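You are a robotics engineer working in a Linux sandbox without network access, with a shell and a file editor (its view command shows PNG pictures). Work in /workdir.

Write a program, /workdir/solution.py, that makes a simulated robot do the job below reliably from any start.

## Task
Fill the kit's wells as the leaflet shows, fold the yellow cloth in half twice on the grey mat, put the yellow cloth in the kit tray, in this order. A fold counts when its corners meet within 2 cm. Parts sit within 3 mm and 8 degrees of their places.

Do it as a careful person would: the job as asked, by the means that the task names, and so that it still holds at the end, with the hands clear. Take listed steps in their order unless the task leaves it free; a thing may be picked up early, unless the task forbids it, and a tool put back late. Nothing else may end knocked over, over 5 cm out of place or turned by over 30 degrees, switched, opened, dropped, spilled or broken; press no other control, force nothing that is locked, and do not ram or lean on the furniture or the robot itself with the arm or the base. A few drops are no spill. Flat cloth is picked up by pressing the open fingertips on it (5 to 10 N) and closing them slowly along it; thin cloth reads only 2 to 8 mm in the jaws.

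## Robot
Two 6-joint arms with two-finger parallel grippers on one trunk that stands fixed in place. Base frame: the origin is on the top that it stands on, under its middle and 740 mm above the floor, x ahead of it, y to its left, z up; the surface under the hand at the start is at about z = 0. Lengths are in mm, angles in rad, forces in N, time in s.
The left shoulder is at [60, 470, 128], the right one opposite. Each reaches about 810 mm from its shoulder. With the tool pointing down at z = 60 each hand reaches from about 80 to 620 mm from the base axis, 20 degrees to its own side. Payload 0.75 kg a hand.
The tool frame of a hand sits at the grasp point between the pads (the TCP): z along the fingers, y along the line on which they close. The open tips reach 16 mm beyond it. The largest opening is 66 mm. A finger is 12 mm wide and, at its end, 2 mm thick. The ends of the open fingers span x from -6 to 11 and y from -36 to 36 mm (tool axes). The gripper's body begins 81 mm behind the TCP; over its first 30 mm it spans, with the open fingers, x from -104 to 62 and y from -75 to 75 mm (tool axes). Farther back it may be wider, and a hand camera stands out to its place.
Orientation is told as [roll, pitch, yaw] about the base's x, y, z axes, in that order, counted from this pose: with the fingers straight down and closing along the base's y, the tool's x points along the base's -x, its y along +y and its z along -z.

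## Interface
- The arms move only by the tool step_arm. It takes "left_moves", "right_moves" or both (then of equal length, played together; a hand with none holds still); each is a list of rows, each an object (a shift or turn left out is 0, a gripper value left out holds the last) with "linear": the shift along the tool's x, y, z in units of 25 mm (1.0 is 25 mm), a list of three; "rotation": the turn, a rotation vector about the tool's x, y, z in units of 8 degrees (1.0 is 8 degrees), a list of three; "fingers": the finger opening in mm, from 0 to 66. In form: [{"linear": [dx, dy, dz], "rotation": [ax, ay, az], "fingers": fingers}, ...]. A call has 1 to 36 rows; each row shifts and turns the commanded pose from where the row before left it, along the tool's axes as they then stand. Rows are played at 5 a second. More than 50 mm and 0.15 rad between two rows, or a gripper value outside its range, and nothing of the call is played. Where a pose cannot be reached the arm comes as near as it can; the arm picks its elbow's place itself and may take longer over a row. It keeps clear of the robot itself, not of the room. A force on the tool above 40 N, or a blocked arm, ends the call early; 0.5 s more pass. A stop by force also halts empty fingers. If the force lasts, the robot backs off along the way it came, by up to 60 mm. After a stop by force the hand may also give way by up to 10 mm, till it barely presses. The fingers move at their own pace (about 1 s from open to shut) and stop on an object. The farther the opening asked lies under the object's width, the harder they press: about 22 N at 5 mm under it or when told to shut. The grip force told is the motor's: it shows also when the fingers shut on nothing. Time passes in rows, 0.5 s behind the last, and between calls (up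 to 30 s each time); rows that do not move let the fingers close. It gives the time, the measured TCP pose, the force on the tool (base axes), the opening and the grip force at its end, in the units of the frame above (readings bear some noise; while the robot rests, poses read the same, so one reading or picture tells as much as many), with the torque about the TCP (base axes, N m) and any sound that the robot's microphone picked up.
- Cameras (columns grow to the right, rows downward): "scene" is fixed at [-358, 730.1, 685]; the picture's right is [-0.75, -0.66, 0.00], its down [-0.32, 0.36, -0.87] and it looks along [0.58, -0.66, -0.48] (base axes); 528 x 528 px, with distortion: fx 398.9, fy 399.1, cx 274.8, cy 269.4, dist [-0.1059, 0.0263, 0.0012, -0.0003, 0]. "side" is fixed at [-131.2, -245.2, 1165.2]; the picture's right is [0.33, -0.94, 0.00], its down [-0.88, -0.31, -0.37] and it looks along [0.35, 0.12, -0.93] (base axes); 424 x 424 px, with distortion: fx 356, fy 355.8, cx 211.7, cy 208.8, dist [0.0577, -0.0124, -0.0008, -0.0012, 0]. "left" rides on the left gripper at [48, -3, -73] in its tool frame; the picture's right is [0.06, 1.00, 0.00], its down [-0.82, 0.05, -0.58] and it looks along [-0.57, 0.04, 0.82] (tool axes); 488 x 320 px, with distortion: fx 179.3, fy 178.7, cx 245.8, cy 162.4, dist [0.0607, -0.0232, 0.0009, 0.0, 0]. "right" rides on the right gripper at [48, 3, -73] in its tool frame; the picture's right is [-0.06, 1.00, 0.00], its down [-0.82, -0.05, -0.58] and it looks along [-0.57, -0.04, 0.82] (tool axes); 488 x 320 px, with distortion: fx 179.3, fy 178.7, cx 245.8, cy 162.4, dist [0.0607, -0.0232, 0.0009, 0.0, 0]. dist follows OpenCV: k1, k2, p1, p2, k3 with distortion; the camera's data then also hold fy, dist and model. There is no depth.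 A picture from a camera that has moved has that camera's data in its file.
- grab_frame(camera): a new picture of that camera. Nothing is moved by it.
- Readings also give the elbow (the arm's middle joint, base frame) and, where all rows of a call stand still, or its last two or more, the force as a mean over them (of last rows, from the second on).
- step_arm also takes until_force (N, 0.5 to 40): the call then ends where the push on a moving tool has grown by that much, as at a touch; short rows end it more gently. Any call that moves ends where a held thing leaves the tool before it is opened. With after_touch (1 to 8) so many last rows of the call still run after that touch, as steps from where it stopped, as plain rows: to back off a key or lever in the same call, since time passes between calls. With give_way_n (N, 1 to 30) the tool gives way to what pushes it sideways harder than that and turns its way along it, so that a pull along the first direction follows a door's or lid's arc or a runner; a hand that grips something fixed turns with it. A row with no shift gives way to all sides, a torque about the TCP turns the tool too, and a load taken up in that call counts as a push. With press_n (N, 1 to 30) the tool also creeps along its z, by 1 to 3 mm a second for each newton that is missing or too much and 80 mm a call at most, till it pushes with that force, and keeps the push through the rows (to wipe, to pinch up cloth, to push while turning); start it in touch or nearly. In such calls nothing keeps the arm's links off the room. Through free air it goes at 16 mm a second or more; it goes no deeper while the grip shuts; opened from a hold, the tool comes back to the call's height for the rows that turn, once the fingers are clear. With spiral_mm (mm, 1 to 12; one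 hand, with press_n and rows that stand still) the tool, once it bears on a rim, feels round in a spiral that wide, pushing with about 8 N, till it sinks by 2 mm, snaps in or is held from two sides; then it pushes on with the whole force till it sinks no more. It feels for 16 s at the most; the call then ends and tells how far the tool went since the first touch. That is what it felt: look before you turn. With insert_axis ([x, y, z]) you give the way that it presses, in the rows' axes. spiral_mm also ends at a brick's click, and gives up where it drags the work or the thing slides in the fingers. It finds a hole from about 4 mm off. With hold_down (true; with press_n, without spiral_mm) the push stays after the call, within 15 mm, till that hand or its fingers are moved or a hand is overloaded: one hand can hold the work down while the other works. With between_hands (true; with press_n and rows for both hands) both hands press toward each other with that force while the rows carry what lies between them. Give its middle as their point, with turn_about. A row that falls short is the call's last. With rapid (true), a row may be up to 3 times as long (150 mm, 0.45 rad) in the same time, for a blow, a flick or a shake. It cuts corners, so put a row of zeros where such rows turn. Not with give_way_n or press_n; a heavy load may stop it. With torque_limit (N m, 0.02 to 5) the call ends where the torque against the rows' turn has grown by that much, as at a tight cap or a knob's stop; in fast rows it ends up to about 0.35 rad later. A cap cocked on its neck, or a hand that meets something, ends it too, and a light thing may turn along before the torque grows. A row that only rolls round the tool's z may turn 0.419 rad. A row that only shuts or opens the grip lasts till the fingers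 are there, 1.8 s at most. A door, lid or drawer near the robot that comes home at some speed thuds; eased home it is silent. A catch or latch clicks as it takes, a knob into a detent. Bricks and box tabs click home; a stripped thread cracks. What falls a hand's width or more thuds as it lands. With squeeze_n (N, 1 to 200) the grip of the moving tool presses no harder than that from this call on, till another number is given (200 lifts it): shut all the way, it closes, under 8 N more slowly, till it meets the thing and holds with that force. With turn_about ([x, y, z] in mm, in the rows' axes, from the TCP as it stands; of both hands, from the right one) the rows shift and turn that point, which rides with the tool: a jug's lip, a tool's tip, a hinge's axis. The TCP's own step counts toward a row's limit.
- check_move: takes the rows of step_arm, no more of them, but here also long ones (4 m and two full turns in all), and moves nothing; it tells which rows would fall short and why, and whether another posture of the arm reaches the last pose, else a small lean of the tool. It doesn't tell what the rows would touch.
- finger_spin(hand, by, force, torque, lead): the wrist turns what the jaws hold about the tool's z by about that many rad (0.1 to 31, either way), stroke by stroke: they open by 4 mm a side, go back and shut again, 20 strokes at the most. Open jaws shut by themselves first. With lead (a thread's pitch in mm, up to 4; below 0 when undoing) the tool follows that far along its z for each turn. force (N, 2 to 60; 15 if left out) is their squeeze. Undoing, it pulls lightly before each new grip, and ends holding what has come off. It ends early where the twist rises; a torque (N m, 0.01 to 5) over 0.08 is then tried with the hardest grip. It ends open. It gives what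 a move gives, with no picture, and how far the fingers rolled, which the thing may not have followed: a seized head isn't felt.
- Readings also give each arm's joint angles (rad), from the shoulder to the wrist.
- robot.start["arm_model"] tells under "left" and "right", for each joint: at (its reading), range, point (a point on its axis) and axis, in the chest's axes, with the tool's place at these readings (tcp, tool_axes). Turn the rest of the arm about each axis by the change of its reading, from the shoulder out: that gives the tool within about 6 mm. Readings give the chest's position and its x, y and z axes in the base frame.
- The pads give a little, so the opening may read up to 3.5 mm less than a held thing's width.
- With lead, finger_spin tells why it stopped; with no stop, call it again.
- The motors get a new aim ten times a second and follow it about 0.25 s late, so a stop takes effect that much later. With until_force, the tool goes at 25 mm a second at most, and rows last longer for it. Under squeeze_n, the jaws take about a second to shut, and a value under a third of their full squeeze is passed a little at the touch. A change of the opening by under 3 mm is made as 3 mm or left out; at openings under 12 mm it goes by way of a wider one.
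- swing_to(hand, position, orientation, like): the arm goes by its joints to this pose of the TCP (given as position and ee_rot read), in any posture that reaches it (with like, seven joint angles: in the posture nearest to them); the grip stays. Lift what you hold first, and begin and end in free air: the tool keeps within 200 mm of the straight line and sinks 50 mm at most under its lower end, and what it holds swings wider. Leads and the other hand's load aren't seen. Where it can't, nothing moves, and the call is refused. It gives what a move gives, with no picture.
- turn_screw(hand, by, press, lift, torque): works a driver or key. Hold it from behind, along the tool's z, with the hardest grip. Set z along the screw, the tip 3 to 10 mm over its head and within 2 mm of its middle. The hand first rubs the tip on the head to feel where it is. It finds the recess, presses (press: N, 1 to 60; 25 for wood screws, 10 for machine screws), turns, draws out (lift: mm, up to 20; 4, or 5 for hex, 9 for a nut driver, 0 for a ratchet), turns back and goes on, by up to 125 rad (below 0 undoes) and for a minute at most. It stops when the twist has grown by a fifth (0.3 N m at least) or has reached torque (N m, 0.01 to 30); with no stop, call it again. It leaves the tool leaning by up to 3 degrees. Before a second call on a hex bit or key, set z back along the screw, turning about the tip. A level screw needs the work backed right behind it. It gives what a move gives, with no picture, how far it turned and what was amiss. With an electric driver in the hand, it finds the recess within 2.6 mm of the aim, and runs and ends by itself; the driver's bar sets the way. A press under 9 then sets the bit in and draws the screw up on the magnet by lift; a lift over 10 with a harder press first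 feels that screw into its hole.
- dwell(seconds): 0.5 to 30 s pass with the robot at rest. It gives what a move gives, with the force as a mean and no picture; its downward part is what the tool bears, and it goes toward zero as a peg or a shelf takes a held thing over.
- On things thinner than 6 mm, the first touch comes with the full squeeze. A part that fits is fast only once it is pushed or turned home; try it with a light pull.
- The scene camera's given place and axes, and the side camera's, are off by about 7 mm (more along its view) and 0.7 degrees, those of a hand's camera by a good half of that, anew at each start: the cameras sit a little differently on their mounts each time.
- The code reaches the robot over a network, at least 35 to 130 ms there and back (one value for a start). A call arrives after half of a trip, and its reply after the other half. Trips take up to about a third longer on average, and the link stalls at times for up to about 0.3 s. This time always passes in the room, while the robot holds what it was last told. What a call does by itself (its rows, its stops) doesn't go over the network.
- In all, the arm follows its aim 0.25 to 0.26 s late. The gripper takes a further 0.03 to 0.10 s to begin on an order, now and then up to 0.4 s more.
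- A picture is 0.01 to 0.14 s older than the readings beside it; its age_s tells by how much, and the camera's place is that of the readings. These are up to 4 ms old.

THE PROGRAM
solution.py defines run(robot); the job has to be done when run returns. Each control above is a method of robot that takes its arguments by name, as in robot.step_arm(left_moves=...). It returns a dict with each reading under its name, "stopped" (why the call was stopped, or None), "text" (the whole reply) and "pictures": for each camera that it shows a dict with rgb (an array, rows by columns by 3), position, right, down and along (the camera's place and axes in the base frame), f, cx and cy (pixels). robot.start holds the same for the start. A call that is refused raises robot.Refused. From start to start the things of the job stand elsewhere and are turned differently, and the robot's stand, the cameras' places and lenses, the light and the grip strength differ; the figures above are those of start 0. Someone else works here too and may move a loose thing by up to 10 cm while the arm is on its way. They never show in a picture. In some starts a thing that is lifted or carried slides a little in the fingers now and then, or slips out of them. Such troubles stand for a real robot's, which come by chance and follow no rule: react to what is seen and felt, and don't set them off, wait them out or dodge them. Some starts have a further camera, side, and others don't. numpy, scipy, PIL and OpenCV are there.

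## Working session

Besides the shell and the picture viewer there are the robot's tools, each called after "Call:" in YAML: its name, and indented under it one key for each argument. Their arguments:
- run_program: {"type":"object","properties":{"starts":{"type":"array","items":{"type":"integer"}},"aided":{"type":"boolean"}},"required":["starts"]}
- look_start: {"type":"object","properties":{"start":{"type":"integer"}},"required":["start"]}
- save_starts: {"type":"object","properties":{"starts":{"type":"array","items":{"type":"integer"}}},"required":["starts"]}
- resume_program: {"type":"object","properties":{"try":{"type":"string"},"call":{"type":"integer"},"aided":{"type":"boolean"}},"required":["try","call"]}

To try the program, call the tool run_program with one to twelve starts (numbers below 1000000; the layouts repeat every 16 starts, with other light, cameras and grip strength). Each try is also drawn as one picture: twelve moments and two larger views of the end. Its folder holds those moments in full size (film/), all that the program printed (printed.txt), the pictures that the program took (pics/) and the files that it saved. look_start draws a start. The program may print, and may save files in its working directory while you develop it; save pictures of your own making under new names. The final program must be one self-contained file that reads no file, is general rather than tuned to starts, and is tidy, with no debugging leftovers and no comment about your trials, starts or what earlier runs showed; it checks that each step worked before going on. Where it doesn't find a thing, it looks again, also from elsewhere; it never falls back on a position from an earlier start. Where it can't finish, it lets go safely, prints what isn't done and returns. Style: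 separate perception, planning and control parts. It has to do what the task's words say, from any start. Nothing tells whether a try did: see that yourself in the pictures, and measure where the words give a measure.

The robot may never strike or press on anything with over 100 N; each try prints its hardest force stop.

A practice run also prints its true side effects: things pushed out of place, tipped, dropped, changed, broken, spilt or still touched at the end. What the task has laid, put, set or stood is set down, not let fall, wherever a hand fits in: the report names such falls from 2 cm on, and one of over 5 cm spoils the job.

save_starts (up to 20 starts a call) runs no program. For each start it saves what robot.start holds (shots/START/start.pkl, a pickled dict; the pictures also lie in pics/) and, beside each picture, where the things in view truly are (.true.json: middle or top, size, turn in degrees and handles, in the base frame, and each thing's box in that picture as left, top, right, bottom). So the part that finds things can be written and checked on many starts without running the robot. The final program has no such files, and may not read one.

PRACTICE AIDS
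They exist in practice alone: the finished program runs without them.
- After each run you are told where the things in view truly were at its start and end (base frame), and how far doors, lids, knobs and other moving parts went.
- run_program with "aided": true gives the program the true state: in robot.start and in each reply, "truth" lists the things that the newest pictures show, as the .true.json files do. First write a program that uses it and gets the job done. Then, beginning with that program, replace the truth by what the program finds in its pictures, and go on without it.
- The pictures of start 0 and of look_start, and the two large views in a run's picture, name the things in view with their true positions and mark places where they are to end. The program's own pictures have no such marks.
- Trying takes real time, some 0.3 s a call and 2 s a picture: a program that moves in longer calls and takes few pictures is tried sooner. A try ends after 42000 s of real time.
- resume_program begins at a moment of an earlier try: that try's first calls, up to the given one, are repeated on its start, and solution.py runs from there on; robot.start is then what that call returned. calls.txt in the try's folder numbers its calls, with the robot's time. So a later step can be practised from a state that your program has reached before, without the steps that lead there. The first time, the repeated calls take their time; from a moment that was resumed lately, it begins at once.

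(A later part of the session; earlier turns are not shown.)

```bash
cd /workdir && cat dev/f2arch.py; python3 dev/f2arch.py 040 041 042 | head -90; grep -h STACK runs/043_start*/log.txt | grep -vE "drag"
```

```text
import sys,re,os; sys.path.insert(0,'/workdir/dev')
from an import *
# f2arch.py RUNPREFIX...: how the ends of both layers move as the left hand shuts on the arch
rows=[]
for d in sorted(sum((glob.glob(f'/workdir/runs/{r}_start*') for r in sys.argv[1:]),[])):
    run=os.path.basename(d); cache=d+'/arch.pkl'
    if os.path.exists(cache): rows+=pickle.load(open(cache,'rb')); continue
    L=load(run); K=L.get('keep'); own=[]
    if not K: continue
    off=K['off']; arms=K['arms']; cs=L['calls']
    def tip(c,n):
        r=c['reply']; ro,pi,ya=r[n+'_ee_rot']; return arms[n].true_pose(arms[n].read_joints(tool_pose(r[n+'_position'],ya,pi,ro)))
    cor=lambda i: off(np.array(cs[i]['truth']['yellow cloth']['own_corners']))
    for tag,a,_ in K['snaps']:
        if tag!='second fold pinch': continue
        mv=[i for i in range(a-30,a) if 'left_position' in cs[i]['reply'] and cs[i]['name']!='grab_frame']
        i1=mv[-1]; i0=max(i for i in mv if cs[i]['reply']['left_finger_gap']>55); ir=max(i for i in mv if cs[i]['reply']['right_finger_gap']>35)
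        b=min([l[1] for l in K['looks'] if l[1]>a],default=None)
        if b is None: continue
        pl,pr=tip(cs[i1],'left'),tip(cs[i1],'right'); f=line_across(pl(TIP),pr(TIP))[0].inverse()
        Cf=f(cor(ir)); lead=np.argsort(-Cf[:,0])[:2]; trail=np.argsort(-Cf[:,0])[2:]
        # T is the layer that lies lowest in the packet's leading half
        Ce=cor(b); tb=lead[np.argmin(Ce[lead,2]+1e-3*-Cf[lead,2])]; bb=lead[lead!=tb][0]
        adj=lambda i:[j for j in trail if (j-i)%2==1][0]; o=[tb,bb,adj(bb),adj(tb)]
        Q=[f(cor(i))[o] for i in (ir,i0,i1)]; way=unit((np.array(cs[b]['truth']['yellow cloth']['centre'])-cs[b]['truth']['yellow cloth']['own_corners'][bb])*[1,1,0]); way=rotation(45*DEG*Z)@way
        E=(Ce[o]-Ce[bb])@way
        own.append(dict(run=run[:3]+'/'+run[9:],Q=Q,zl=tip(cs[i0],'left')(TIP)[2],zl1=pl(TIP)[2],zr=tip(cs[i0],'right')(TIP)[2],yl=f(pl(TIP))[1],top0=cs[i0]['truth']['yellow cloth']['top_z'],top1=cs[i1]['truth']['yellow cloth']['top_z'],
            gl=cs[i1]['reply']['left_finger_gap'],gr=cs[i1]['reply']['right_finger_gap'],E=E,mx=pdist(Ce).max(),pitch=np.degrees(np.arcsin((f.R@pl.R[:,2])[1])),roll=np.degrees(np.arcsin((f.R@pl.R[:,2])[0]))))
    pickle.dump(own,open(cache,'wb')); rows+=own
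if __name__=='__main__':
    print('run      in0T in0B | shutT(l,t) shutB(l,t) | mid | inset zl zr top0 top1 gl gr pitch | Tb Bt Tt  max')
    for r in sorted(rows,key=lambda r:r['mx']):
        Q=r['Q']; D=[(q[0,0]-q[3,0],q[1,0]-q[2,0]) for q in Q]; s=Q[2][:,0]-Q[1][:,0]
        print(r['run'],*[f'{x:4.0f}' for x in (D[0][0]-D[1][0],D[0][1]-D[1][1])],'|',*[f'{x:3.0f}' for x in (-s[0],s[3],-s[1],s[2])],'|',f'{Q[1][:,0].mean():3.0f}','|',*[f'{x:3.0f}' for x in (r['yl']-Q[1][:,1].mean(),r['zl'],r['zr'],r['top0'],r['top1'])],f"{r['gl']:4.1f} {r['gr']:3.1f} {r['pitch']:3.0f}",'|',*[f'{x:3.0f}' for x in (*r['E'][[0,2,3]],r['mx'])])
run      in0T in0B | shutT(l,t) shutB(l,t) | mid | inset zl zr top0 top1 gl gr pitch | Tb Bt Tt  max
042/186   49   48 |   9   7   9   5 |   1 |  26  13  14  34  34  6.0 4.8  -0 |   3  -1  -1   7
042/184   52   50 |   8   5   7   6 |  -1 |  27  12  24  37  38  4.7 4.2  21 |  -0  -1  -3   7
040/154   54   51 |  11   4  12   3 |   4 |  24  14  18  34  34  5.2 4.6  -0 |  -1   2  -2   8
041/168   49   48 |   4  10   4   9 |  -3 |  26  13  18  33  34  5.7 5.4  21 |  -2  -2  -0  10
042/175   51   49 |  12   4  10   4 |  -1 |  28  13  16  33  35  6.2 4.8   0 |   1  -1  -2  10
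041/166   64   62 |   4   6   1   6 |  -1 |  31  12  21  35  37  4.6 4.8   0 |  -3  -3  -2  10
040/159   52   51 |  11   4  12   4 |   2 |  27  13  18  35  35  5.1 4.4  -0 |   2  -0  -2  11
041/167   51   50 |   8   5   9   4 |  -2 |  29  14  15  35  36  5.9 6.2   0 |  -1  -1  -5  12
040/160   69   66 |   2   6   1   6 |  -4 |  31  12  22  42  43  4.8 2.9   0 |  -3  -4  -8  13
042/179   65   64 |   5  -1   4   1 |   0 |  29  13  24  37  38  5.5 3.1   0 |   2   4  -0  13
040/162   55   54 |   7   8   5   6 |  -3 |  30  14  14  36  36  4.9 3.2   7 |  -0  -3  -6  14
041/168   58   57 |   4   3   4   2 |   0 |  32  14  14  36  36  6.2 4.9  22 |   1   2   3  14
040/160   61   59 |   4   1   3   1 |  -1 |  28  14  15  37  35  4.8 2.9   0 |  -5  -2  -3  14
040/155   56   54 |   8   1   8   1 |   1 |  31  13  15  39  39  4.8 3.0  -0 |  -2   3   1  15
041/174   56   55 |  11   0  11   0 |   4 |  29  12  16  35  35  6.0 3.1   7 |  -2   1   2  15
041/170   57   56 |  10   5   9   3 |   4 |  27  13  14  38  40  4.2 3.1   0 |  -4   2   2  16
042/183   53   52 |  11   1  12   1 |   4 |  24  13  15  37  37  5.0 4.3   0 |  -3   1  -1  16
041/173   51   48 |   7   9   5  10 |  -1 |  28  13  19  38  39  4.6 4.0   1 |  -6  -4  -2  16
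040/151   59   57 |   1   8   1   8 |  -6 |  30  12  20  38  38  4.8 5.2   0 |  -8  -4  -9  16
041/174   58   58 |   5   6   3   5 |  -2 |  30  13  22  37  38  4.2 2.9   7 |   1  -2  -6  16
040/151   58   58 |   7   6   6   4 |   1 |  31  14  21  34  35  4.4 5.2  -0 |  -4   4   4  16
041/165   58   56 |   2   6   2   6 |  -3 |  31  13  22  37  37  4.2 3.1   0 |  -4  -3  -2  16
040/161   62   61 |   5   8   4   4 |   1 |  31  13  21  42  40  4.8 4.0  -0 |  -1  -4  -5  16
040/155   52   52 |   9   6   9   4 |   0 |  30  15  16  37  37  4.8 5.2   0 |  -2   2  -6  16
042/181   60   58 |   8   2   7   4 |  -3 |  32  14  22  38  41  4.1 3.2   0 |   2   4  -1  16
040/157   58   55 |   3   7   3   7 |  -3 |  29  13  16  37  37  3.9 4.5   0 |  -4  -2  -0  16
040/159   60   59 |   9   0   9  -1 |   1 |  27  14  20  35  35  4.4 3.0  -1 |  -2   1   2  17
040/162   55   54 |   7   4   7   3 |  -1 |  32  13  17  37  36  4.8 3.6  21 |  -4   2   2  17
041/164   52   50 |   9   6  12  10 |   2 |  29  14  17  33  36  4.3 4.6   1 |   2  -1 -11  17
041/170   60   57 |   5   4   4   4 |   0 |  31  13  17  41  41  3.6 2.9   0 |  -2   4   2  18
041/167   48   48 |  14   9  12   2 |  -1 |  26  13  14  33  36  4.6 5.1   0 |  -5  -4   0  19
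042/176   52   51 |  10   4  10   4 |   1 |  25  12  18  34  34  4.5 3.0  -0 |  -1   4   3  19
040/158   47   46 |  13   5  13   5 |   1 |  24  13  17  34  33  4.6 3.6  -0 |  -5   3   1  20
040/156   63   62 |   7   0   6   0 |   1 |  31  12  22  38  39  4.9 3.1   0 |   1   5   0  20
042/177   52   50 |  11   2  12   2 |   1 |  26  13  14  37  36  4.8 3.7  -0 |  -4   5   7  20
042/182   59   58 |   7   0   7   0 |   2 |  30  13  14  36  35  4.8 4.4  -0 |  -3   6   7  21
040/156   51   52 |   7   6   7   5 |  -0 |  22  15  15  35  35  4.3 3.1  -0 |  -1  12  13  21
040/158   60   59 |  20  18  21  11 |  -0 |  26  12  14  38  39  4.3 3.6  -0 |  -1  13   4  22
042/185   61   59 |   4   3   2   3 |  -2 |  25  14  22  36  38  5.3 3.1  21 |   8  -4  -6  22
042/180   52   55 |   9   1  10   0 |   1 |  25  13  14  36  36  4.7 3.4   0 |   8  11  10  24
041/163   60   58 |   6  11   6   8 |   1 |  29  12  20  39  41  4.7 3.1   0 |   9  -6 -14  24
041/166   63   61 |   1   6  -0   6 |  -6 |  29  13  18  40  41  4.0 2.3   1 |  -7   5   2  25
042/179   54   53 |   7  15   8  11 |   3 |  26  13  20  39  37 10.5 4.7  -0 |  -2 -14 -17  29
042/178   45   42 |  12   9  -0  10 |   3 |  24  13  14  35  36  4.5 2.2   7 |  -5  -5  -2  29
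041/169   63   47 |   4  -1   4   0 |  -2 |  22  12  24  38  39  5.1 5.5  21 | -22 -17 -17  32
041/171   48   46 |   4  27   1  27 |  -0 |  22  13  16  40  41  4.2 4.5  -0 |  -6 -19 -20  38
040/152   54   50 |   3  14   0  15 |   3 |  21  15  28  42  42  7.4 1.9  28 |  -5 -17 -18  42
042/181   49   45 |  30  -1  29  -1 |  -1 |  22  13  23  39  41  5.3 4.1  -0 |  -3  28  21  55
042/180   57   55 |   7   8   7   3 |   3 |  26  12  15  35  34  8.8 3.2  -0 | -28   1 -29  95
[207 326s] STACK tilted 11.2 [[6, -4, -2], [-2, -6, 1], [1, -11, 3]] [-148, -67, 3] 35.0
[208 328s] STACK landed 9.5 [[7, -4, -3], [-2, -1, 1], [1, -6, 3]] [-115, -78, 4] 35.0
[222 345s] STACK left 12.3 [[7, -3, -3], [-3, 1, 1], [-1, -2, 3]] [-107, -78, 4] 20.0
[259 420s] STACK tilted 20.7 [[15, -6, 0], [0, -3, 2], [18, -9, 5]] [-152, -79, 1] 37.0
[260 422s] STACK landed 19.9 [[14, -4, 0], [-1, -2, 1], [18, -8, 5]] [-119, -83, 1] 44.0
[274 440s] STACK left 18.8 [[15, -3, 0], [-1, -2, 2], [17, -7, 4]] [-111, -89, 1] 27.0
[240 391s] STACK tilted 11.7 [[8, -2, -1], [-3, -1, 2], [7, -4, 5]] [-147, -81, 2] 35.0
[241 393s] STACK landed 12.4 [[10, -3, -1], [-2, -2, 2], [5, -1, 5]] [-113, -90, 2] 38.0
[255 411s] STACK left 13.8 [[10, -3, -1], [-4, 0, 2], [2, 0, 4]] [-98, -95, 2] 16.0
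[181 303s] STACK tilted 41.5 [[30, 7, -19], [11, -16, 2], [-1, -9, 4]] [-143, -78, 20] 37.0
[182 305s] STACK landed 20.2 [[14, 0, -5], [14, -15, 2], [0, -7, 3]] [-114, -87, 6] 41.0
[196 322s] STACK left 25.5 [[16, -1, -5], [19, -17, 0], [1, -8, 3]] [-110, -92, 6] 25.0
[224 376s] STACK tilted 17.2 [[9, 0, -3], [12, -12, 2], [-2, -5, 1]] [-156, -74, 4] 30.0
[225 378s] STACK landed 16.6 [[9, 0, -2], [12, -11, 3], [-2, -5, 2]] [-128, -76, 3] 31.0
[239 396s] STACK left 16.4 [[9, 0, -3], [12, -11, 2], [-1, -5, 2]] [-128, -76, 4] 20.0
[192 341s] STACK tilted 22.9 [[10, -6, -4], [-5, -2, 2], [18, -7, 5]] [-148, -86, 5] 37.0
[193 343s] STACK landed 23.0 [[11, -5, -3], [-4, -3, 2], [18, -6, 6]] [-116, -91, 4] 40.0
[207 361s] STACK left 21.5 [[12, -6, -3], [-3, -2, 2], [18, -7, 5]] [-105, -93, 4] 28.0
[222 362s] STACK tilted 118.1 [[27, -80, 0], [-24, -3, 0], [44, -100, 0]] [-172, 9, 1] 37.0
[223 364s] STACK landed 123.2 [[42, -86, 0], [-15, -6, 7], [59, -105, 0]] [-162, 15, 1] 35.0
[237 382s] STACK left 119.3 [[42, -86, 0], [-15, -7, 9], [58, -102, 0]] [-162, 15, 1] 32.0
[194 318s] STACK tilted 15.4 [[8, -7, -6], [7, -4, 0], [-2, 2, 2]] [-150, -82, 7] 31.0
[195 320s] STACK landed 15.3 [[7, -7, -6], [4, 0, 2], [-2, 2, 2]] [-118, -87, 7] 32.0
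[209 337s] STACK left 14.6 [[7, -6, -6], [7, -2, 0], [-2, 2, 2]] [-112, -92, 7] 21.0
[173 278s] STACK tilted 125.5 [[-21, -89, -3], [-73, 15, -3], [-11, -94, -1]] [-127, 16, 4] 36.0
[174 280s] STACK landed 131.4 [[-1, -81, -2], [-54, 26, 0], [12, -88, 0]] [-126, 11, 3] 31.0
[188 297s] STACK left 132.5 [[-1, -82, -2], [-54, 26, -1], [11, -89, 0]] [-126, 11, 3] 30.0
[240 402s] STACK tilted 15.8 [[15, -5, 0], [1, -4, 4], [11, -8, 5]] [-154, -77, 1] 35.0
[241 404s] STACK landed 15.0 [[14, -4, 0], [1, -4, 3], [7, -6, 5]] [-120, -80, 1] 40.0
[255 422s] STACK left 15.6 [[15, -3, 0], [0, -4, 4], [6, -4, 5]] [-105, -88, 1] 19.0
[209 343s] STACK tilted 18.9 [[16, -6, -2], [10, -6, 4], [-2, -3, 2]] [-151, -75, 3] 35.0
[210 345s] STACK landed 18.4 [[16, -4, -3], [8, -2, 3], [-2, -1, 2]] [-118, -81, 4] 41.0
[224 363s] STACK left 18.1 [[16, -4, -2], [7, -3, 4], [-2, -3, 2]] [-110, -87, 3] 22.0
```

```bash
cd /workdir && cat dev/peek2.py; cat dev/an.py | head -60; sed -n 1,254p src/10_geometry.py
```

```text
import sys,re; sys.path.insert(0,'/workdir/dev')
from an import *
# peek2.py pattern cols RUN...
ims=[];lab=[]
for run in sys.argv[3:]:
    L=load(run); seen=set()
    for tag,a,b in L['keep'].get('snaps',[]):
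        if re.search(sys.argv[1],tag) and tag not in seen:
            seen.add(tag)
            for c in L['calls'][a:b]:
                if c['name']=='grab_frame' and c['kw']['camera']=='left':
                    im=np.asarray(c['reply']['pictures']['left']['rgb'])[40:220,125:365].astype(float)
                    ims.append(cv2.resize(np.clip(im*1.15,0,255),None,fx=2,fy=2,interpolation=cv2.INTER_CUBIC)); lab.append(f"{run[9:]} {tag}")
sheet(ims,int(sys.argv[2]),labels=lab)
import sys,pickle,glob
sys.path.insert(0,'/workdir/dev')
import numpy as np, cv2
from prog import *
import prog as P
np.set_printoptions(precision=1,suppress=True,linewidth=200)
def load(run):
    f=open(glob.glob(f'/workdir/runs/{run}*/log.pkl')[0] if 'start' not in run else f'/workdir/runs/{run}/log.pkl','rb'); L=dict(calls=[])
    while True:
        try: x=pickle.load(f)
        except (EOFError,pickle.UnpicklingError): break
        L.update(x) if 'keep' in x else L['calls'].append(x)
    if 'first' in L.get('keep',{}): L['calls'][0]=L['keep']['first']
    return L
def sheet(ims,cols,path='/tmp/s.png',scale=1,labels=None):
    ims=[np.clip(i,0,255).astype(np.uint8) for i in ims]
    ims=[np.dstack([i]*3) if i.ndim==2 else i for i in ims]
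    if scale!=1: ims=[cv2.resize(i,None,fx=scale,fy=scale,interpolation=cv2.INTER_CUBIC if scale>1 else cv2.INTER_AREA) for i in ims]
    h=max(i.shape[0] for i in ims); w=max(i.shape[1] for i in ims); rows=-(-len(ims)//cols)
    S=np.zeros((rows*h,cols*w,3),np.uint8)
    for k,i in enumerate(ims):
        i=i.copy()
        if labels: cv2.putText(i,str(labels[k]),(3,14),0,0.45,(255,0,255),1)
        S[k//cols*h:k//cols*h+i.shape[0],k%cols*w:k%cols*w+i.shape[1]]=i
    cv2.imwrite(path,S[...,::-1])
def dots(im,px,col=(255,0,0),s=1,r=1):
    for p in np.reshape(px,(-1,2)):
        if abs(p).max()<5000: cv2.circle(im,tuple(int(round(v*16)) for v in ((p+.5)*s-.5)),int(r*16),col,-1,cv2.LINE_AA,4)
def big(v,s): return cv2.resize(np.clip(v.rgb,0,255).astype(np.uint8),None,fx=s,fy=s,interpolation=cv2.INTER_CUBIC)
def grabs(L,cam=None):
    return [(i,c) for i,c in enumerate(L['calls']) if c['name']=='grab_frame' and (cam is None or c['kw']['camera']==cam)]
def rebuild(L,upto=None):
    """driver + hand views from a log"""
    class R: start=L['calls'][0]['reply']
    d=Driver(R()); views=[]; mounts={'left':[],'right':[]}
    for i,c in enumerate(L['calls'][:upto]):
        if c['name']=='grab_frame':
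            cam=c['kw']['camera']; v=View(c['reply']['pictures'][cam]); v.index=i; v.truth=c['truth']
            if cam in d.hands:
                h=d.hands[cam]; v.hand=cam; v.gap=h.gap; mounts[cam].append(h.read.inverse()*v.read_pose); views.append(v)
        elif 'left_position' in c['reply']: d.take(c['reply'])
    for n,a in d.arms.items():
        if mounts[n]: a.mount=Pose(np.mean([m.p for m in mounts[n]],0),Rotation.from_matrix([m.R for m in mounts[n]]).mean().as_matrix())
    for v in views: a=d.arms[v.hand]; v.joints=a.read_joints(v.read_pose*a.mount.inverse())
    return d,views
def calibrated(run):
    """log, scene, all hand views with calibrated poses"""
    L=load(run); d,views=rebuild(L); arms=L['keep']['arms']
    for v in views:
        a=arms[v.hand]; v.joints=a.read_joints(v.read_pose*a.mount.inverse()); v.pose=a.true_pose(v.joints)*a.true_mount(); v.hide_fingers(a.true_mount())
    return L,L['keep']['scene'],views
"""Fill the cleaning kit's wells, fold the yellow cloth twice and lay it in the kit tray.

The file has five parts: geometry and the known shapes, perception, planning, control, and the job
that ties them together.  Lengths are in mm, angles in rad unless a name says otherwise.
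"""
import contextlib
import copy
import itertools
from dataclasses import dataclass, field

import cv2
import numpy as np
from scipy.ndimage import gaussian_filter1d, map_coordinates, minimum_filter1d
from scipy.spatial import cKDTree
from scipy.spatial.distance import pdist
from scipy.spatial.transform import Rotation

# ======================================================================================
# Geometry and known shapes
# ======================================================================================

X, Y, Z = np.eye(3)
DEG = np.pi / 180
POINTING_DOWN = np.diag([-1.0, 1.0, -1.0])


class Unfinished(Exception):
    """A step of the job could not be done."""


class Hindered(Unfinished):
    """A move could not be made as planned; another may do."""


def rotation(vector):
    return cv2.Rodrigues(np.asarray(vector, float))[0]


def rotation_vector(matrix):
    return Rotation.from_matrix(matrix).as_rotvec()


def norm(vectors):
    return np.linalg.norm(vectors, axis=-1)


def unit(vectors):
    vectors = np.asarray(vectors, float)
    return vectors / np.maximum(norm(vectors), 1e-9)[..., None]


def wrap(angle):
    return (angle + np.pi) % (2 * np.pi) - np.pi


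def heading(angle):
    """Level unit vectors at these angles from the x axis."""
    return np.stack([np.cos(angle), np.sin(angle), np.zeros_like(angle, float)], -1)


def bearing(vector):
    return np.arctan2(vector[1], vector[0])


def at_height(point, z):
    return np.array([point[0], point[1], z], float)


def grid(*axes):
    return np.array(list(itertools.product(*axes)), float)


class Pose:
    """A rigid placement; calling it maps points from its own frame to the outer one."""

    def __init__(self, p=(0, 0, 0), R=np.eye(3)):
        self.p, self.R = np.array(p, float), np.array(R, float)

    def __call__(self, points):
        return np.asarray(points, float) @ self.R.T + self.p

    def __mul__(self, other):
        return Pose(self(other.p), self.R @ other.R)

    def inverse(self):
        return Pose(-self.R.T @ self.p, self.R.T)

    def shifted(self, shift):
        return Pose(self.p + shift, self.R)

    def nudged(self, twist):
        """Shifted by twist[:3] and turned about its own origin by twist[3:]."""
        return Pose(self.p + twist[:3], rotation(twist[3:]) @ self.R)

    @property
    def yaw(self):
        return bearing(self.R[:, 0])

    @property
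    def facing(self):
        """The yaw of a tool pose: the way that the hand's camera looks."""
        return wrap(bearing(self.R[:, 1]) - np.pi / 2)


def placed(x, y, yaw):
    """The pose of a thing that stands on the table."""
    return Pose([x, y, 0], rotation(yaw * Z))


def tool_pose(position, yaw, pitch=0.0, roll=0.0):
    """A tool pose; with no pitch and roll the fingers point down, and the camera looks along yaw."""
    return Pose(position, Rotation.from_euler("xyz", [roll, pitch, yaw]).as_matrix() @ POINTING_DOWN)


def robust_fit(residuals, start, prior, spread, scale, rounds=5):
    """Gauss-Newton fit that plays down residuals beyond scale; prior and spread hold each unknown."""
    x = np.array(start, float)
    for _ in range(rounds):
        r = residuals(x)
        jacobian = np.array([residuals(x + step) - r for step in np.diag(spread * 1e-3)]).T * 1e3
        weight = 1 / (scale ** 2 + r ** 2) / 4
        hessian = jacobian.T @ (jacobian * weight[:, None]) + np.eye(len(x))
        x = x - spread * np.linalg.solve(hessian, jacobian.T @ (weight * r) + (x - prior) / spread)
    return x


class Arm:
    """Kinematics of one arm, and the errors by which its true pose differs from the one read.

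    The errors are six joint offsets, two bends under the arm's weight, the shift and tilt of its
    foot and the shift and turn of the hand's camera.
    """

    ERROR_SPREAD = np.r_[np.array([1.5, 1, 1, 3, 2, 3, 0.5, 0.5]) * DEG, 3, 3, 2, 0.2 * DEG, 0.2 * DEG,
                         4, 4, 4, np.full(3, 0.4 * DEG)]
    ELBOW_LEAST_Y = -605.0

    def __init__(self, model, chest):
        joints = [0, 1, 3, 4, 5, 6]
        shoulder, elbow, wrist = np.array(model["point"])[[1, 3, 5]]
        self.shoulder = shoulder + chest
        self.upper, self.fore = norm(elbow - shoulder), norm(wrist - elbow)
        self.hand = norm(model["tcp"] - wrist)
        outward = np.cross(model["axis"][1], Z)
        self.bend = np.arctan2((elbow - shoulder) @ outward, (elbow - shoulder)[2]) - model["at"][1]
        self.limits = np.array(model["range"])[joints]
        self.errors = np.zeros(len(self.ERROR_SPREAD))
        self.mount = None

    def elbow_and_wrist(self, q):
        outward = heading(q[0])
        upper, fore = q[1] + self.bend, q[1] + q[2]
        elbow = self.shoulder + self.upper * (np.sin(upper) * outward + np.cos(upper) * Z)
        return elbow, elbow + self.fore * (np.sin(fore) * outward + np.cos(fore) * Z)

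    def read_pose(self, q):
        """The tool pose that the robot tells at these joint angles."""
        R = (rotation(q[0] * Z) @ rotation((q[1] + q[2]) * Y)
             @ rotation(q[3] * Z) @ rotation(q[4] * Y) @ rotation(q[5] * Z))
        return Pose(self.elbow_and_wrist(q)[1] + self.hand * R[:, 2], R)

    def read_joints(self, pose):
        """Inverse of read_pose, elbow up and wrist bent down; the arm is stretched if too short."""
        wrist = pose.p - self.hand * pose.R[:, 2] - self.shoulder
        reach = norm(wrist)
        cosines = np.array([self.upper ** 2 + reach ** 2 - self.fore ** 2, self.fore ** 2 + reach ** 2 - self.upper ** 2])
        raised, lowered = np.arccos(np.clip(cosines / (2 * reach * np.array([self.upper, self.fore])), -1, 1))
        waist, slope = bearing(wrist), np.arccos(wrist[2] / reach)
        shoulder, fore = slope - raised - self.bend, slope + lowered
        W = (rotation(waist * Z) @ rotation(fore * Y)).T @ pose.R
        return np.array([waist, shoulder, fore - shoulder, np.arctan2(W[1, 2], W[0, 2]),
                         np.arccos(np.clip(W[2, 2], -1, 1)), np.arctan2(W[2, 1], -W[2, 0])])

    def levers(self, q):
        """How far the arm's weight hangs out from the shoulder and from the elbow, about 0 to 1."""
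        fore = np.sin(q[1] + q[2])
        return np.array([0.6 * np.sin(q[1] + self.bend) + 0.4 * fore, fore])

    def joint_errors(self, q, errors):
        return errors[:6] + np.r_[0, errors[6:8] * (self.levers(q) - [0.5, 0.9]), 0, 0, 0]

    def foot_error(self, errors):
        tilt = rotation([errors[11], errors[12], 0])
        return Pose(errors[8:11] + self.shoulder - tilt @ self.shoulder, tilt)

    def true_pose(self, q, errors=None):
        errors = self.errors if errors is None else errors
        return self.foot_error(errors) * self.read_pose(q + self.joint_errors(q, errors))

    def true_mount(self, errors=None):
        """The hand camera's pose in the tool frame."""
        return self.mount.nudged((self.errors if errors is None else errors)[13:])

    def joints(self, pose):
        """The joint readings at which the tool truly has this pose."""
        q = self.read_joints(self.foot_error(self.errors).inverse() * pose)
        return q - self.joint_errors(q, self.errors)

    def least_lean(self, waist):
        """How far the shoulder may turn back before the elbow comes near the wall."""
        return -self.bend - np.arcsin(min((self.shoulder[1] - self.ELBOW_LEAST_Y) / (self.upper * max(np.sin(waist), 1e-3)), 1))

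    def margin(self, q):
        """The least angle left to a joint's end, the wall, a stretched elbow or a straight wrist."""
        return min((q - self.limits[:, 0]).min(), (self.limits[:, 1] - q).min(), q[1] - self.least_lean(q[0]),
                   q[2] - self.bend - 0.2, q[4] - 0.2, 2.0 - abs(q[3]))

    def within_reach(self, q):
        least = [-9, self.least_lean(q[0]), self.bend + 0.1, -9, -9, -9]
        return np.clip(q, np.maximum(self.limits[:, 0] + 0.02, least), self.limits[:, 1] - 0.02)

    def surfaces(self, q, body):
        """Points on the forearm and those of body, given in the tool frame: where they truly are, and where the robot takes them to be."""
        elbow, wrist = self.elbow_and_wrist(q)
        side = np.cross(Z, heading(q[0]))
        under = unit(np.cross(wrist - elbow, side))
        forearm = np.linspace(elbow, wrist, 14)[:, None] + 35 * np.array([side, -side, under, -under])
        return np.array([np.r_[pose(body), forearm.reshape(-1, 3)] for pose in (self.true_pose(q), self.read_pose(q))])


# A finger's cross-sections in the tool frame: z, least x, greatest x, thickness beyond the opening.
FINGER_SECTIONS = [(16, -1, 9, 2), (-10, -10, 17, 12), (-40, -20, 34, 24), (-70, -20, 30, 24)]
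# A finger as the hand's camera sees it: two convex pieces, with y counted from the opening.
FINGER_PIECES = np.array([[(9.3, 0, 16.3), (-1, 0, 16.3), (9.3, 2, 16.3), (15, 11, -10), (17.5, 17, -27), (-25, 5, -60), (0, 30, -55)],
                          [(17, 14, -20), (17.5, 17, -27), (20, 30, -36), (17, 60, -40), (-20, 110, -58), (-25, 5, -60), (0, 5, -20)]])
TIP = np.array([4.0, 0.0, 16.0])
PAD = np.array([4.0, 0.0, 10.0])
FULL_GAP = 66.0

TRAY_RIM = np.array([133.4, 127.8, 30.4])
TRAY_FOOT = np.array([130.2, 126.1, 5.0])
TRAY_INSIDE = np.array([129.2, 123.5])
TRAY_FLOOR = 4.0
FOAM_FRONT, FOAM_TOP = 65.7, 28.5
WELLS_X = 100.5
MAT_HALF = np.array([310.0, 460.0, 0.0])
LEAFLET_HALF = np.array([96.5, 210.0, 0.0])
LEAFLET_HEIGHT = 265.0
CLOTH_SIDE = 300.0


def hand_points(gap):
    """Points on those faces of a hand that can meet something, in the tool frame."""
    sections = np.array(FINGER_SECTIONS[::-1], float)
    fingers = []
    for z in (16, 7, -2, -11, -21, -32, -44, -57):
        low, high, thick = (np.interp(z, sections[:, 0], column) for column in sections.T[1:])
        sides = gap / 2 + np.linspace(0, thick, 2 + int(thick / 13))
        fingers.append(grid(np.linspace(low, high, 2 + int((high - low) / 13)), np.r_[sides, -sides], [z]))
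    wrist = [48 * heading(np.arange(12) * np.pi / 6) + z * Z for z in (-125, -160, -195, -230)]
    return np.concatenate(fingers + wrist + [grid(np.linspace(-22, 28, 5), np.linspace(-78, 78, 13), [-72]),
                                             grid([40, 52, 64], [-18, -6, 6, 18], [-68]),
                                             grid(np.linspace(-112, -36, 7), np.linspace(-33, 33, 6), [-85]),
                                             grid([-112, 66], [-30, 0, 30], [-115, -145])])
```

```bash
cd /workdir && python3 dev/peek2.py "second fold pinch" 3 042_start186 042_start184 042_start175 042_start176 042_start181 042_start177 042_start183 042_start182 042_start179
```

```text
(no output)
```

View /tmp/s.png

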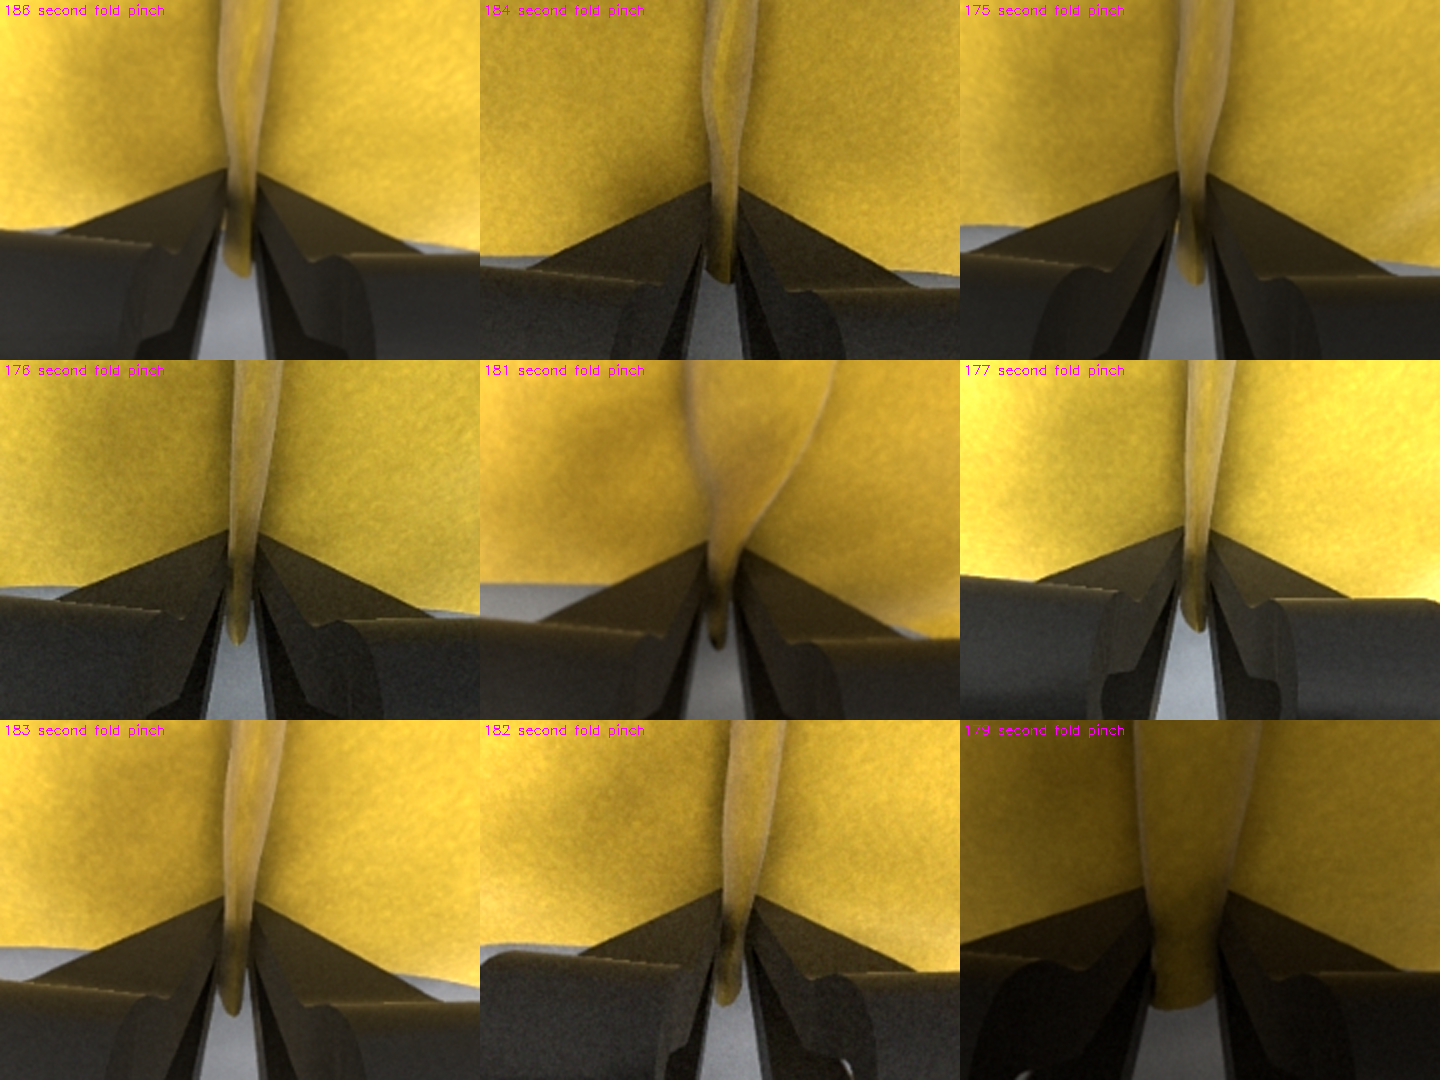

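```bash
cd /workdir && for s in $(seq 187 198); do echo == $s; grep -hE "VARIANT|pinched|second fold pinch|STACK left|RESULT first" runs/043_start$s/log.txt | tail -6 | cut -c1-200; done; python3 dev/peek2.py "second fold pinch" 4 043_start187 043_start189 043_start193 043_start195 043_start197 043_start188 043_start190 043_start192 043_start194 043_start196 043_start198
```

```text
== 187
[173 264s] pinched r 8N gap 2.8 l 9N gap 2.8
[188 288s] RESULT first fold pairs [6, 9, 294, 296, 298, 300] C [[-124, -152, 9], [-125, -148, 1], [-129, 148, 1], [-135, 146, 2]] 15.0 | seen 48 [146, 148, 291, 300] 3.0 5.7 ok
[200 311s] pinched r 9N gap 6.1
[203 318s] pinched l 1N gap 3.4 r -2N gap 1.8
[205 318s] second fold pinch [[112, -79, 10], [113, -80, 1], [-121, -73, 1], [-120, -75, 3]] [[-1, -57, 11], [0, 57, 19]] [3.4, 1.8] 35.0
[222 345s] STACK left 12.3 [[7, -3, -3], [-3, 1, 1], [-1, -2, 3]] [-107, -78, 4] 20.0
== 188
[220 346s] pinched r 9N gap 3.0 l 12N gap 2.8
[236 371s] RESULT first fold pairs [5, 7, 294, 294, 299, 299] C [[-132, 146, 3], [-131, -148, 9], [-131, -148, 4], [-128, 151, 1]] 12.0 | seen 49 [148, 149, 294, 300] 1.8 3.0 ok
[251 403s] pinched r 7N gap 3.8
[255 412s] pinched l 0N gap 4.0 r -1N gap 3.5
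[257 412s] second fold pinch [[-103, -92, 3], [107, -93, 6], [113, -93, 4], [-118, -88, 1]] [[0, -61, 12], [2, 61, 19]] [4.0, 3.5] 42.0
[274 440s] STACK left 18.8 [[15, -3, 0], [-1, -2, 2], [17, -7, 4]] [-111, -89, 1] 27.0
== 189
[204 312s] pinched r 10N gap 3.1 l 7N gap 2.0
[219 336s] RESULT first fold pairs [3, 6, 294, 296, 298, 301] C [[-132, 144, 3], [-122, -152, 6], [-122, -149, 4], [-128, 148, 1]] 11.0 | seen 49 [147, 148, 293, 302] 1.8 3.9 ok
[231 364s] pinched r 11N gap 4.8
[236 383s] pinched l 0N gap 4.4 r -1N gap 4.8
[238 383s] second fold pinch [[-114, -79, 3], [115, -84, 6], [115, -84, 4], [-120, -77, 1]] [[-1, -60, 11], [1, 58, 18]] [4.4, 4.8] 38.0
[255 411s] STACK left 13.8 [[10, -3, -1], [-4, 0, 2], [2, 0, 4]] [-98, -95, 2] 16.0
== 190
[146 234s] pinched r 11N gap 3.1 l 14N gap 4.1
[161 262s] RESULT first fold pairs [8, 15, 290, 293, 297, 300] C [[-115, -154, 14], [-114, -147, 1], [-124, 146, 1], [-132, 143, 1]] 14.0 | seen 49 [147, 150, 295, 302] 3.0 5.1 ok
[173 287s] pinched r 6N gap 2.4
[177 296s] pinched r -2N gap 2.4 l 2N gap 4.4
[179 296s] second fold pinch [[114, -91, 12], [110, -89, 1], [-113, -92, 1], [-107, -95, 2]] [[0, -60, 12], [1, 61, 18]] [4.4, 2.4] 38.0
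[196 322s] STACK left 25.5 [[16, -1, -5], [19, -17, 0], [1, -8, 3]] [-110, -92, 6] 25.0
== 191
[0 0s] VARIANT {'right': 21, 'left': 12} (0, 9, 0, 0)
[115 179s] pinched r 9N gap 4.2 l 6N gap 3.0
[254 378s] pinched r 7N gap 2.8 l 13N gap 3.4
== 192
[186 299s] pinched r 8N gap 3.0 l 12N gap 2.6
[202 324s] RESULT first fold pairs [9, 11, 290, 296, 296, 302] C [[-124, -152, 10], [-124, -147, 1], [-128, 149, 1], [-134, 143, 1]] 13.0 | seen 49 [147, 148, 297, 300] 1.6 4.1 ok
[216 355s] pinched r 3N gap 3.4
[220 368s] pinched l 2N gap 4.8 r -1N gap 3.4
[222 368s] second fold pinch [[118, -87, 10], [112, -88, 1], [-116, -87, 1], [-110, -89, 2]] [[2, -59, 14], [1, 62, 25]] [4.8, 3.4] 39.0
[239 396s] STACK left 16.4 [[9, 0, -3], [12, -11, 2], [-1, -5, 2]] [-128, -76, 4] 20.0
== 193
[157 266s] pinched r 12N gap 2.3 l 13N gap 3.5
[173 292s] RESULT first fold pairs [7, 8, 290, 295, 296, 300] C [[-112, -160, 2], [-107, -155, 1], [-126, 140, 3], [-131, 134, 7]] 13.0 | seen 48 [145, 149, 294, 300] 1.4 5.2 ok
[184 319s] pinched r 11N gap 5.5
[188 333s] pinched l 0N gap 3.9 r -1N gap 5.1
[190 333s] second fold pinch [[118, -83, 3], [116, -83, 1], [-115, -85, 5], [-94, -87, 4]] [[2, -55, 14], [3, 58, 15]] [3.9, 5.1] 41.0
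[207 361s] STACK left 21.5 [[12, -6, -3], [-3, -2, 2], [18, -7, 5]] [-105, -93, 4] 28.0
== 194
[182 286s] pinched r 6N gap 2.2 l 12N gap 2.5
[198 312s] RESULT first fold pairs [3, 5, 294, 296, 298, 299] C [[-134, 147, 3], [-130, -149, 6], [-129, -153, 4], [-132, 146, 1]] 13.0 | seen 49 [148, 149, 292, 300] 2.0 4.6 ok
[213 344s] pinched r 6N gap 4.5
[218 354s] pinched r 0N gap 4.2 l 0N gap 8.7
[220 354s] second fold pinch [[-104, -97, 3], [119, -86, 5], [127, -85, 5], [-106, -99, 1]] [[-1, -64, 11], [1, 58, 20]] [8.7, 4.2] 35.0
[237 382s] STACK left 119.3 [[42, -86, 0], [-15, -7, 9], [58, -102, 0]] [-162, 15, 1] 32.0
== 195
[159 249s] pinched r 5N gap 2.2 l 13N gap 3.9
[175 273s] RESULT first fold pairs [5, 8, 295, 298, 298, 301] C [[-129, -147, 5], [-127, -145, 1], [-125, 153, 2], [-132, 150, 1]] 15.0 | seen 49 [146, 148, 293, 303] 2.3 5.1 ok
[187 298s] pinched r 10N gap 2.3
[190 310s] pinched l 2N gap 4.8 r -1N gap 2.3
[192 310s] second fold pinch [[116, -82, 4], [115, -81, 1], [-120, -77, 3], [-116, -82, 2]] [[-1, -58, 10], [2, 56, 16]] [4.8, 2.3] 33.0
[209 337s] STACK left 14.6 [[7, -6, -6], [7, -2, 0], [-2, 2, 2]] [-112, -92, 7] 21.0
== 196
[133 207s] pinched r 7N gap 2.8 l 8N gap 2.8
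[149 229s] RESULT first fold pairs [5, 9, 294, 295, 298, 298] C [[-136, 144, 3], [-121, -150, 14], [-125, -149, 6], [-133, 148, 1]] 14.0 | seen 49 [147, 149, 292, 303] 2.7 3.2 ok
[164 261s] pinched r 8N gap 5.0
[169 270s] pinched r -1N gap 4.5 l 1N gap 8.5
[171 270s] second fold pinch [[-109, -94, 3], [117, -84, 14], [118, -89, 7], [-123, -88, 1]] [[-1, -64, 13], [1, 62, 20]] [8.5, 4.5] 33.0
[188 297s] STACK left 132.5 [[-1, -82, -2], [-54, 26, -1], [11, -89, 0]] [-126, 11, 3] 30.0
== 197
[201 325s] pinched r 10N gap 2.9 l 9N gap 3.0
[217 350s] RESULT first fold pairs [2, 5, 294, 295, 298, 299] C [[-133, 148, 3], [-131, -147, 7], [-132, -150, 3], [-132, 147, 1]] 11.0 | seen 49 [147, 149, 296, 300] 1.6 3.9 ok
[232 381s] pinched r 6N gap 4.3
[236 394s] pinched l 1N gap 4.6 r -2N gap 4.2
[238 394s] second fold pinch [[-117, -75, 3], [111, -81, 7], [117, -84, 3], [-119, -76, 1]] [[0, -60, 11], [0, 58, 21]] [4.6, 4.2] 39.0
[255 422s] STACK left 15.6 [[15, -3, 0], [0, -4, 4], [6, -4, 5]] [-105, -88, 1] 19.0
== 198
[174 270s] pinched r 5N gap 2.0 l 14N gap 4.8
[190 295s] RESULT first fold pairs [5, 8, 294, 295, 297, 298] C [[-104, -159, 3], [-100, -157, 1], [-127, 139, 2], [-134, 135, 2]] 16.0 | seen 49 [146, 148, 296, 300] 1.4 5.3 ok
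[202 323s] pinched r 5N gap 3.7
[205 335s] pinched r -1N gap 3.7 l 2N gap 4.8
[207 335s] second fold pinch [[111, -88, 3], [114, -89, 1], [-120, -88, 3], [-114, -89, 4]] [[-2, -61, 11], [-1, 61, 23]] [4.8, 3.7] 39.0
[224 363s] STACK left 18.1 [[16, -4, -2], [7, -3, 4], [-2, -3, 2]] [-110, -87, 3] 22.0
```

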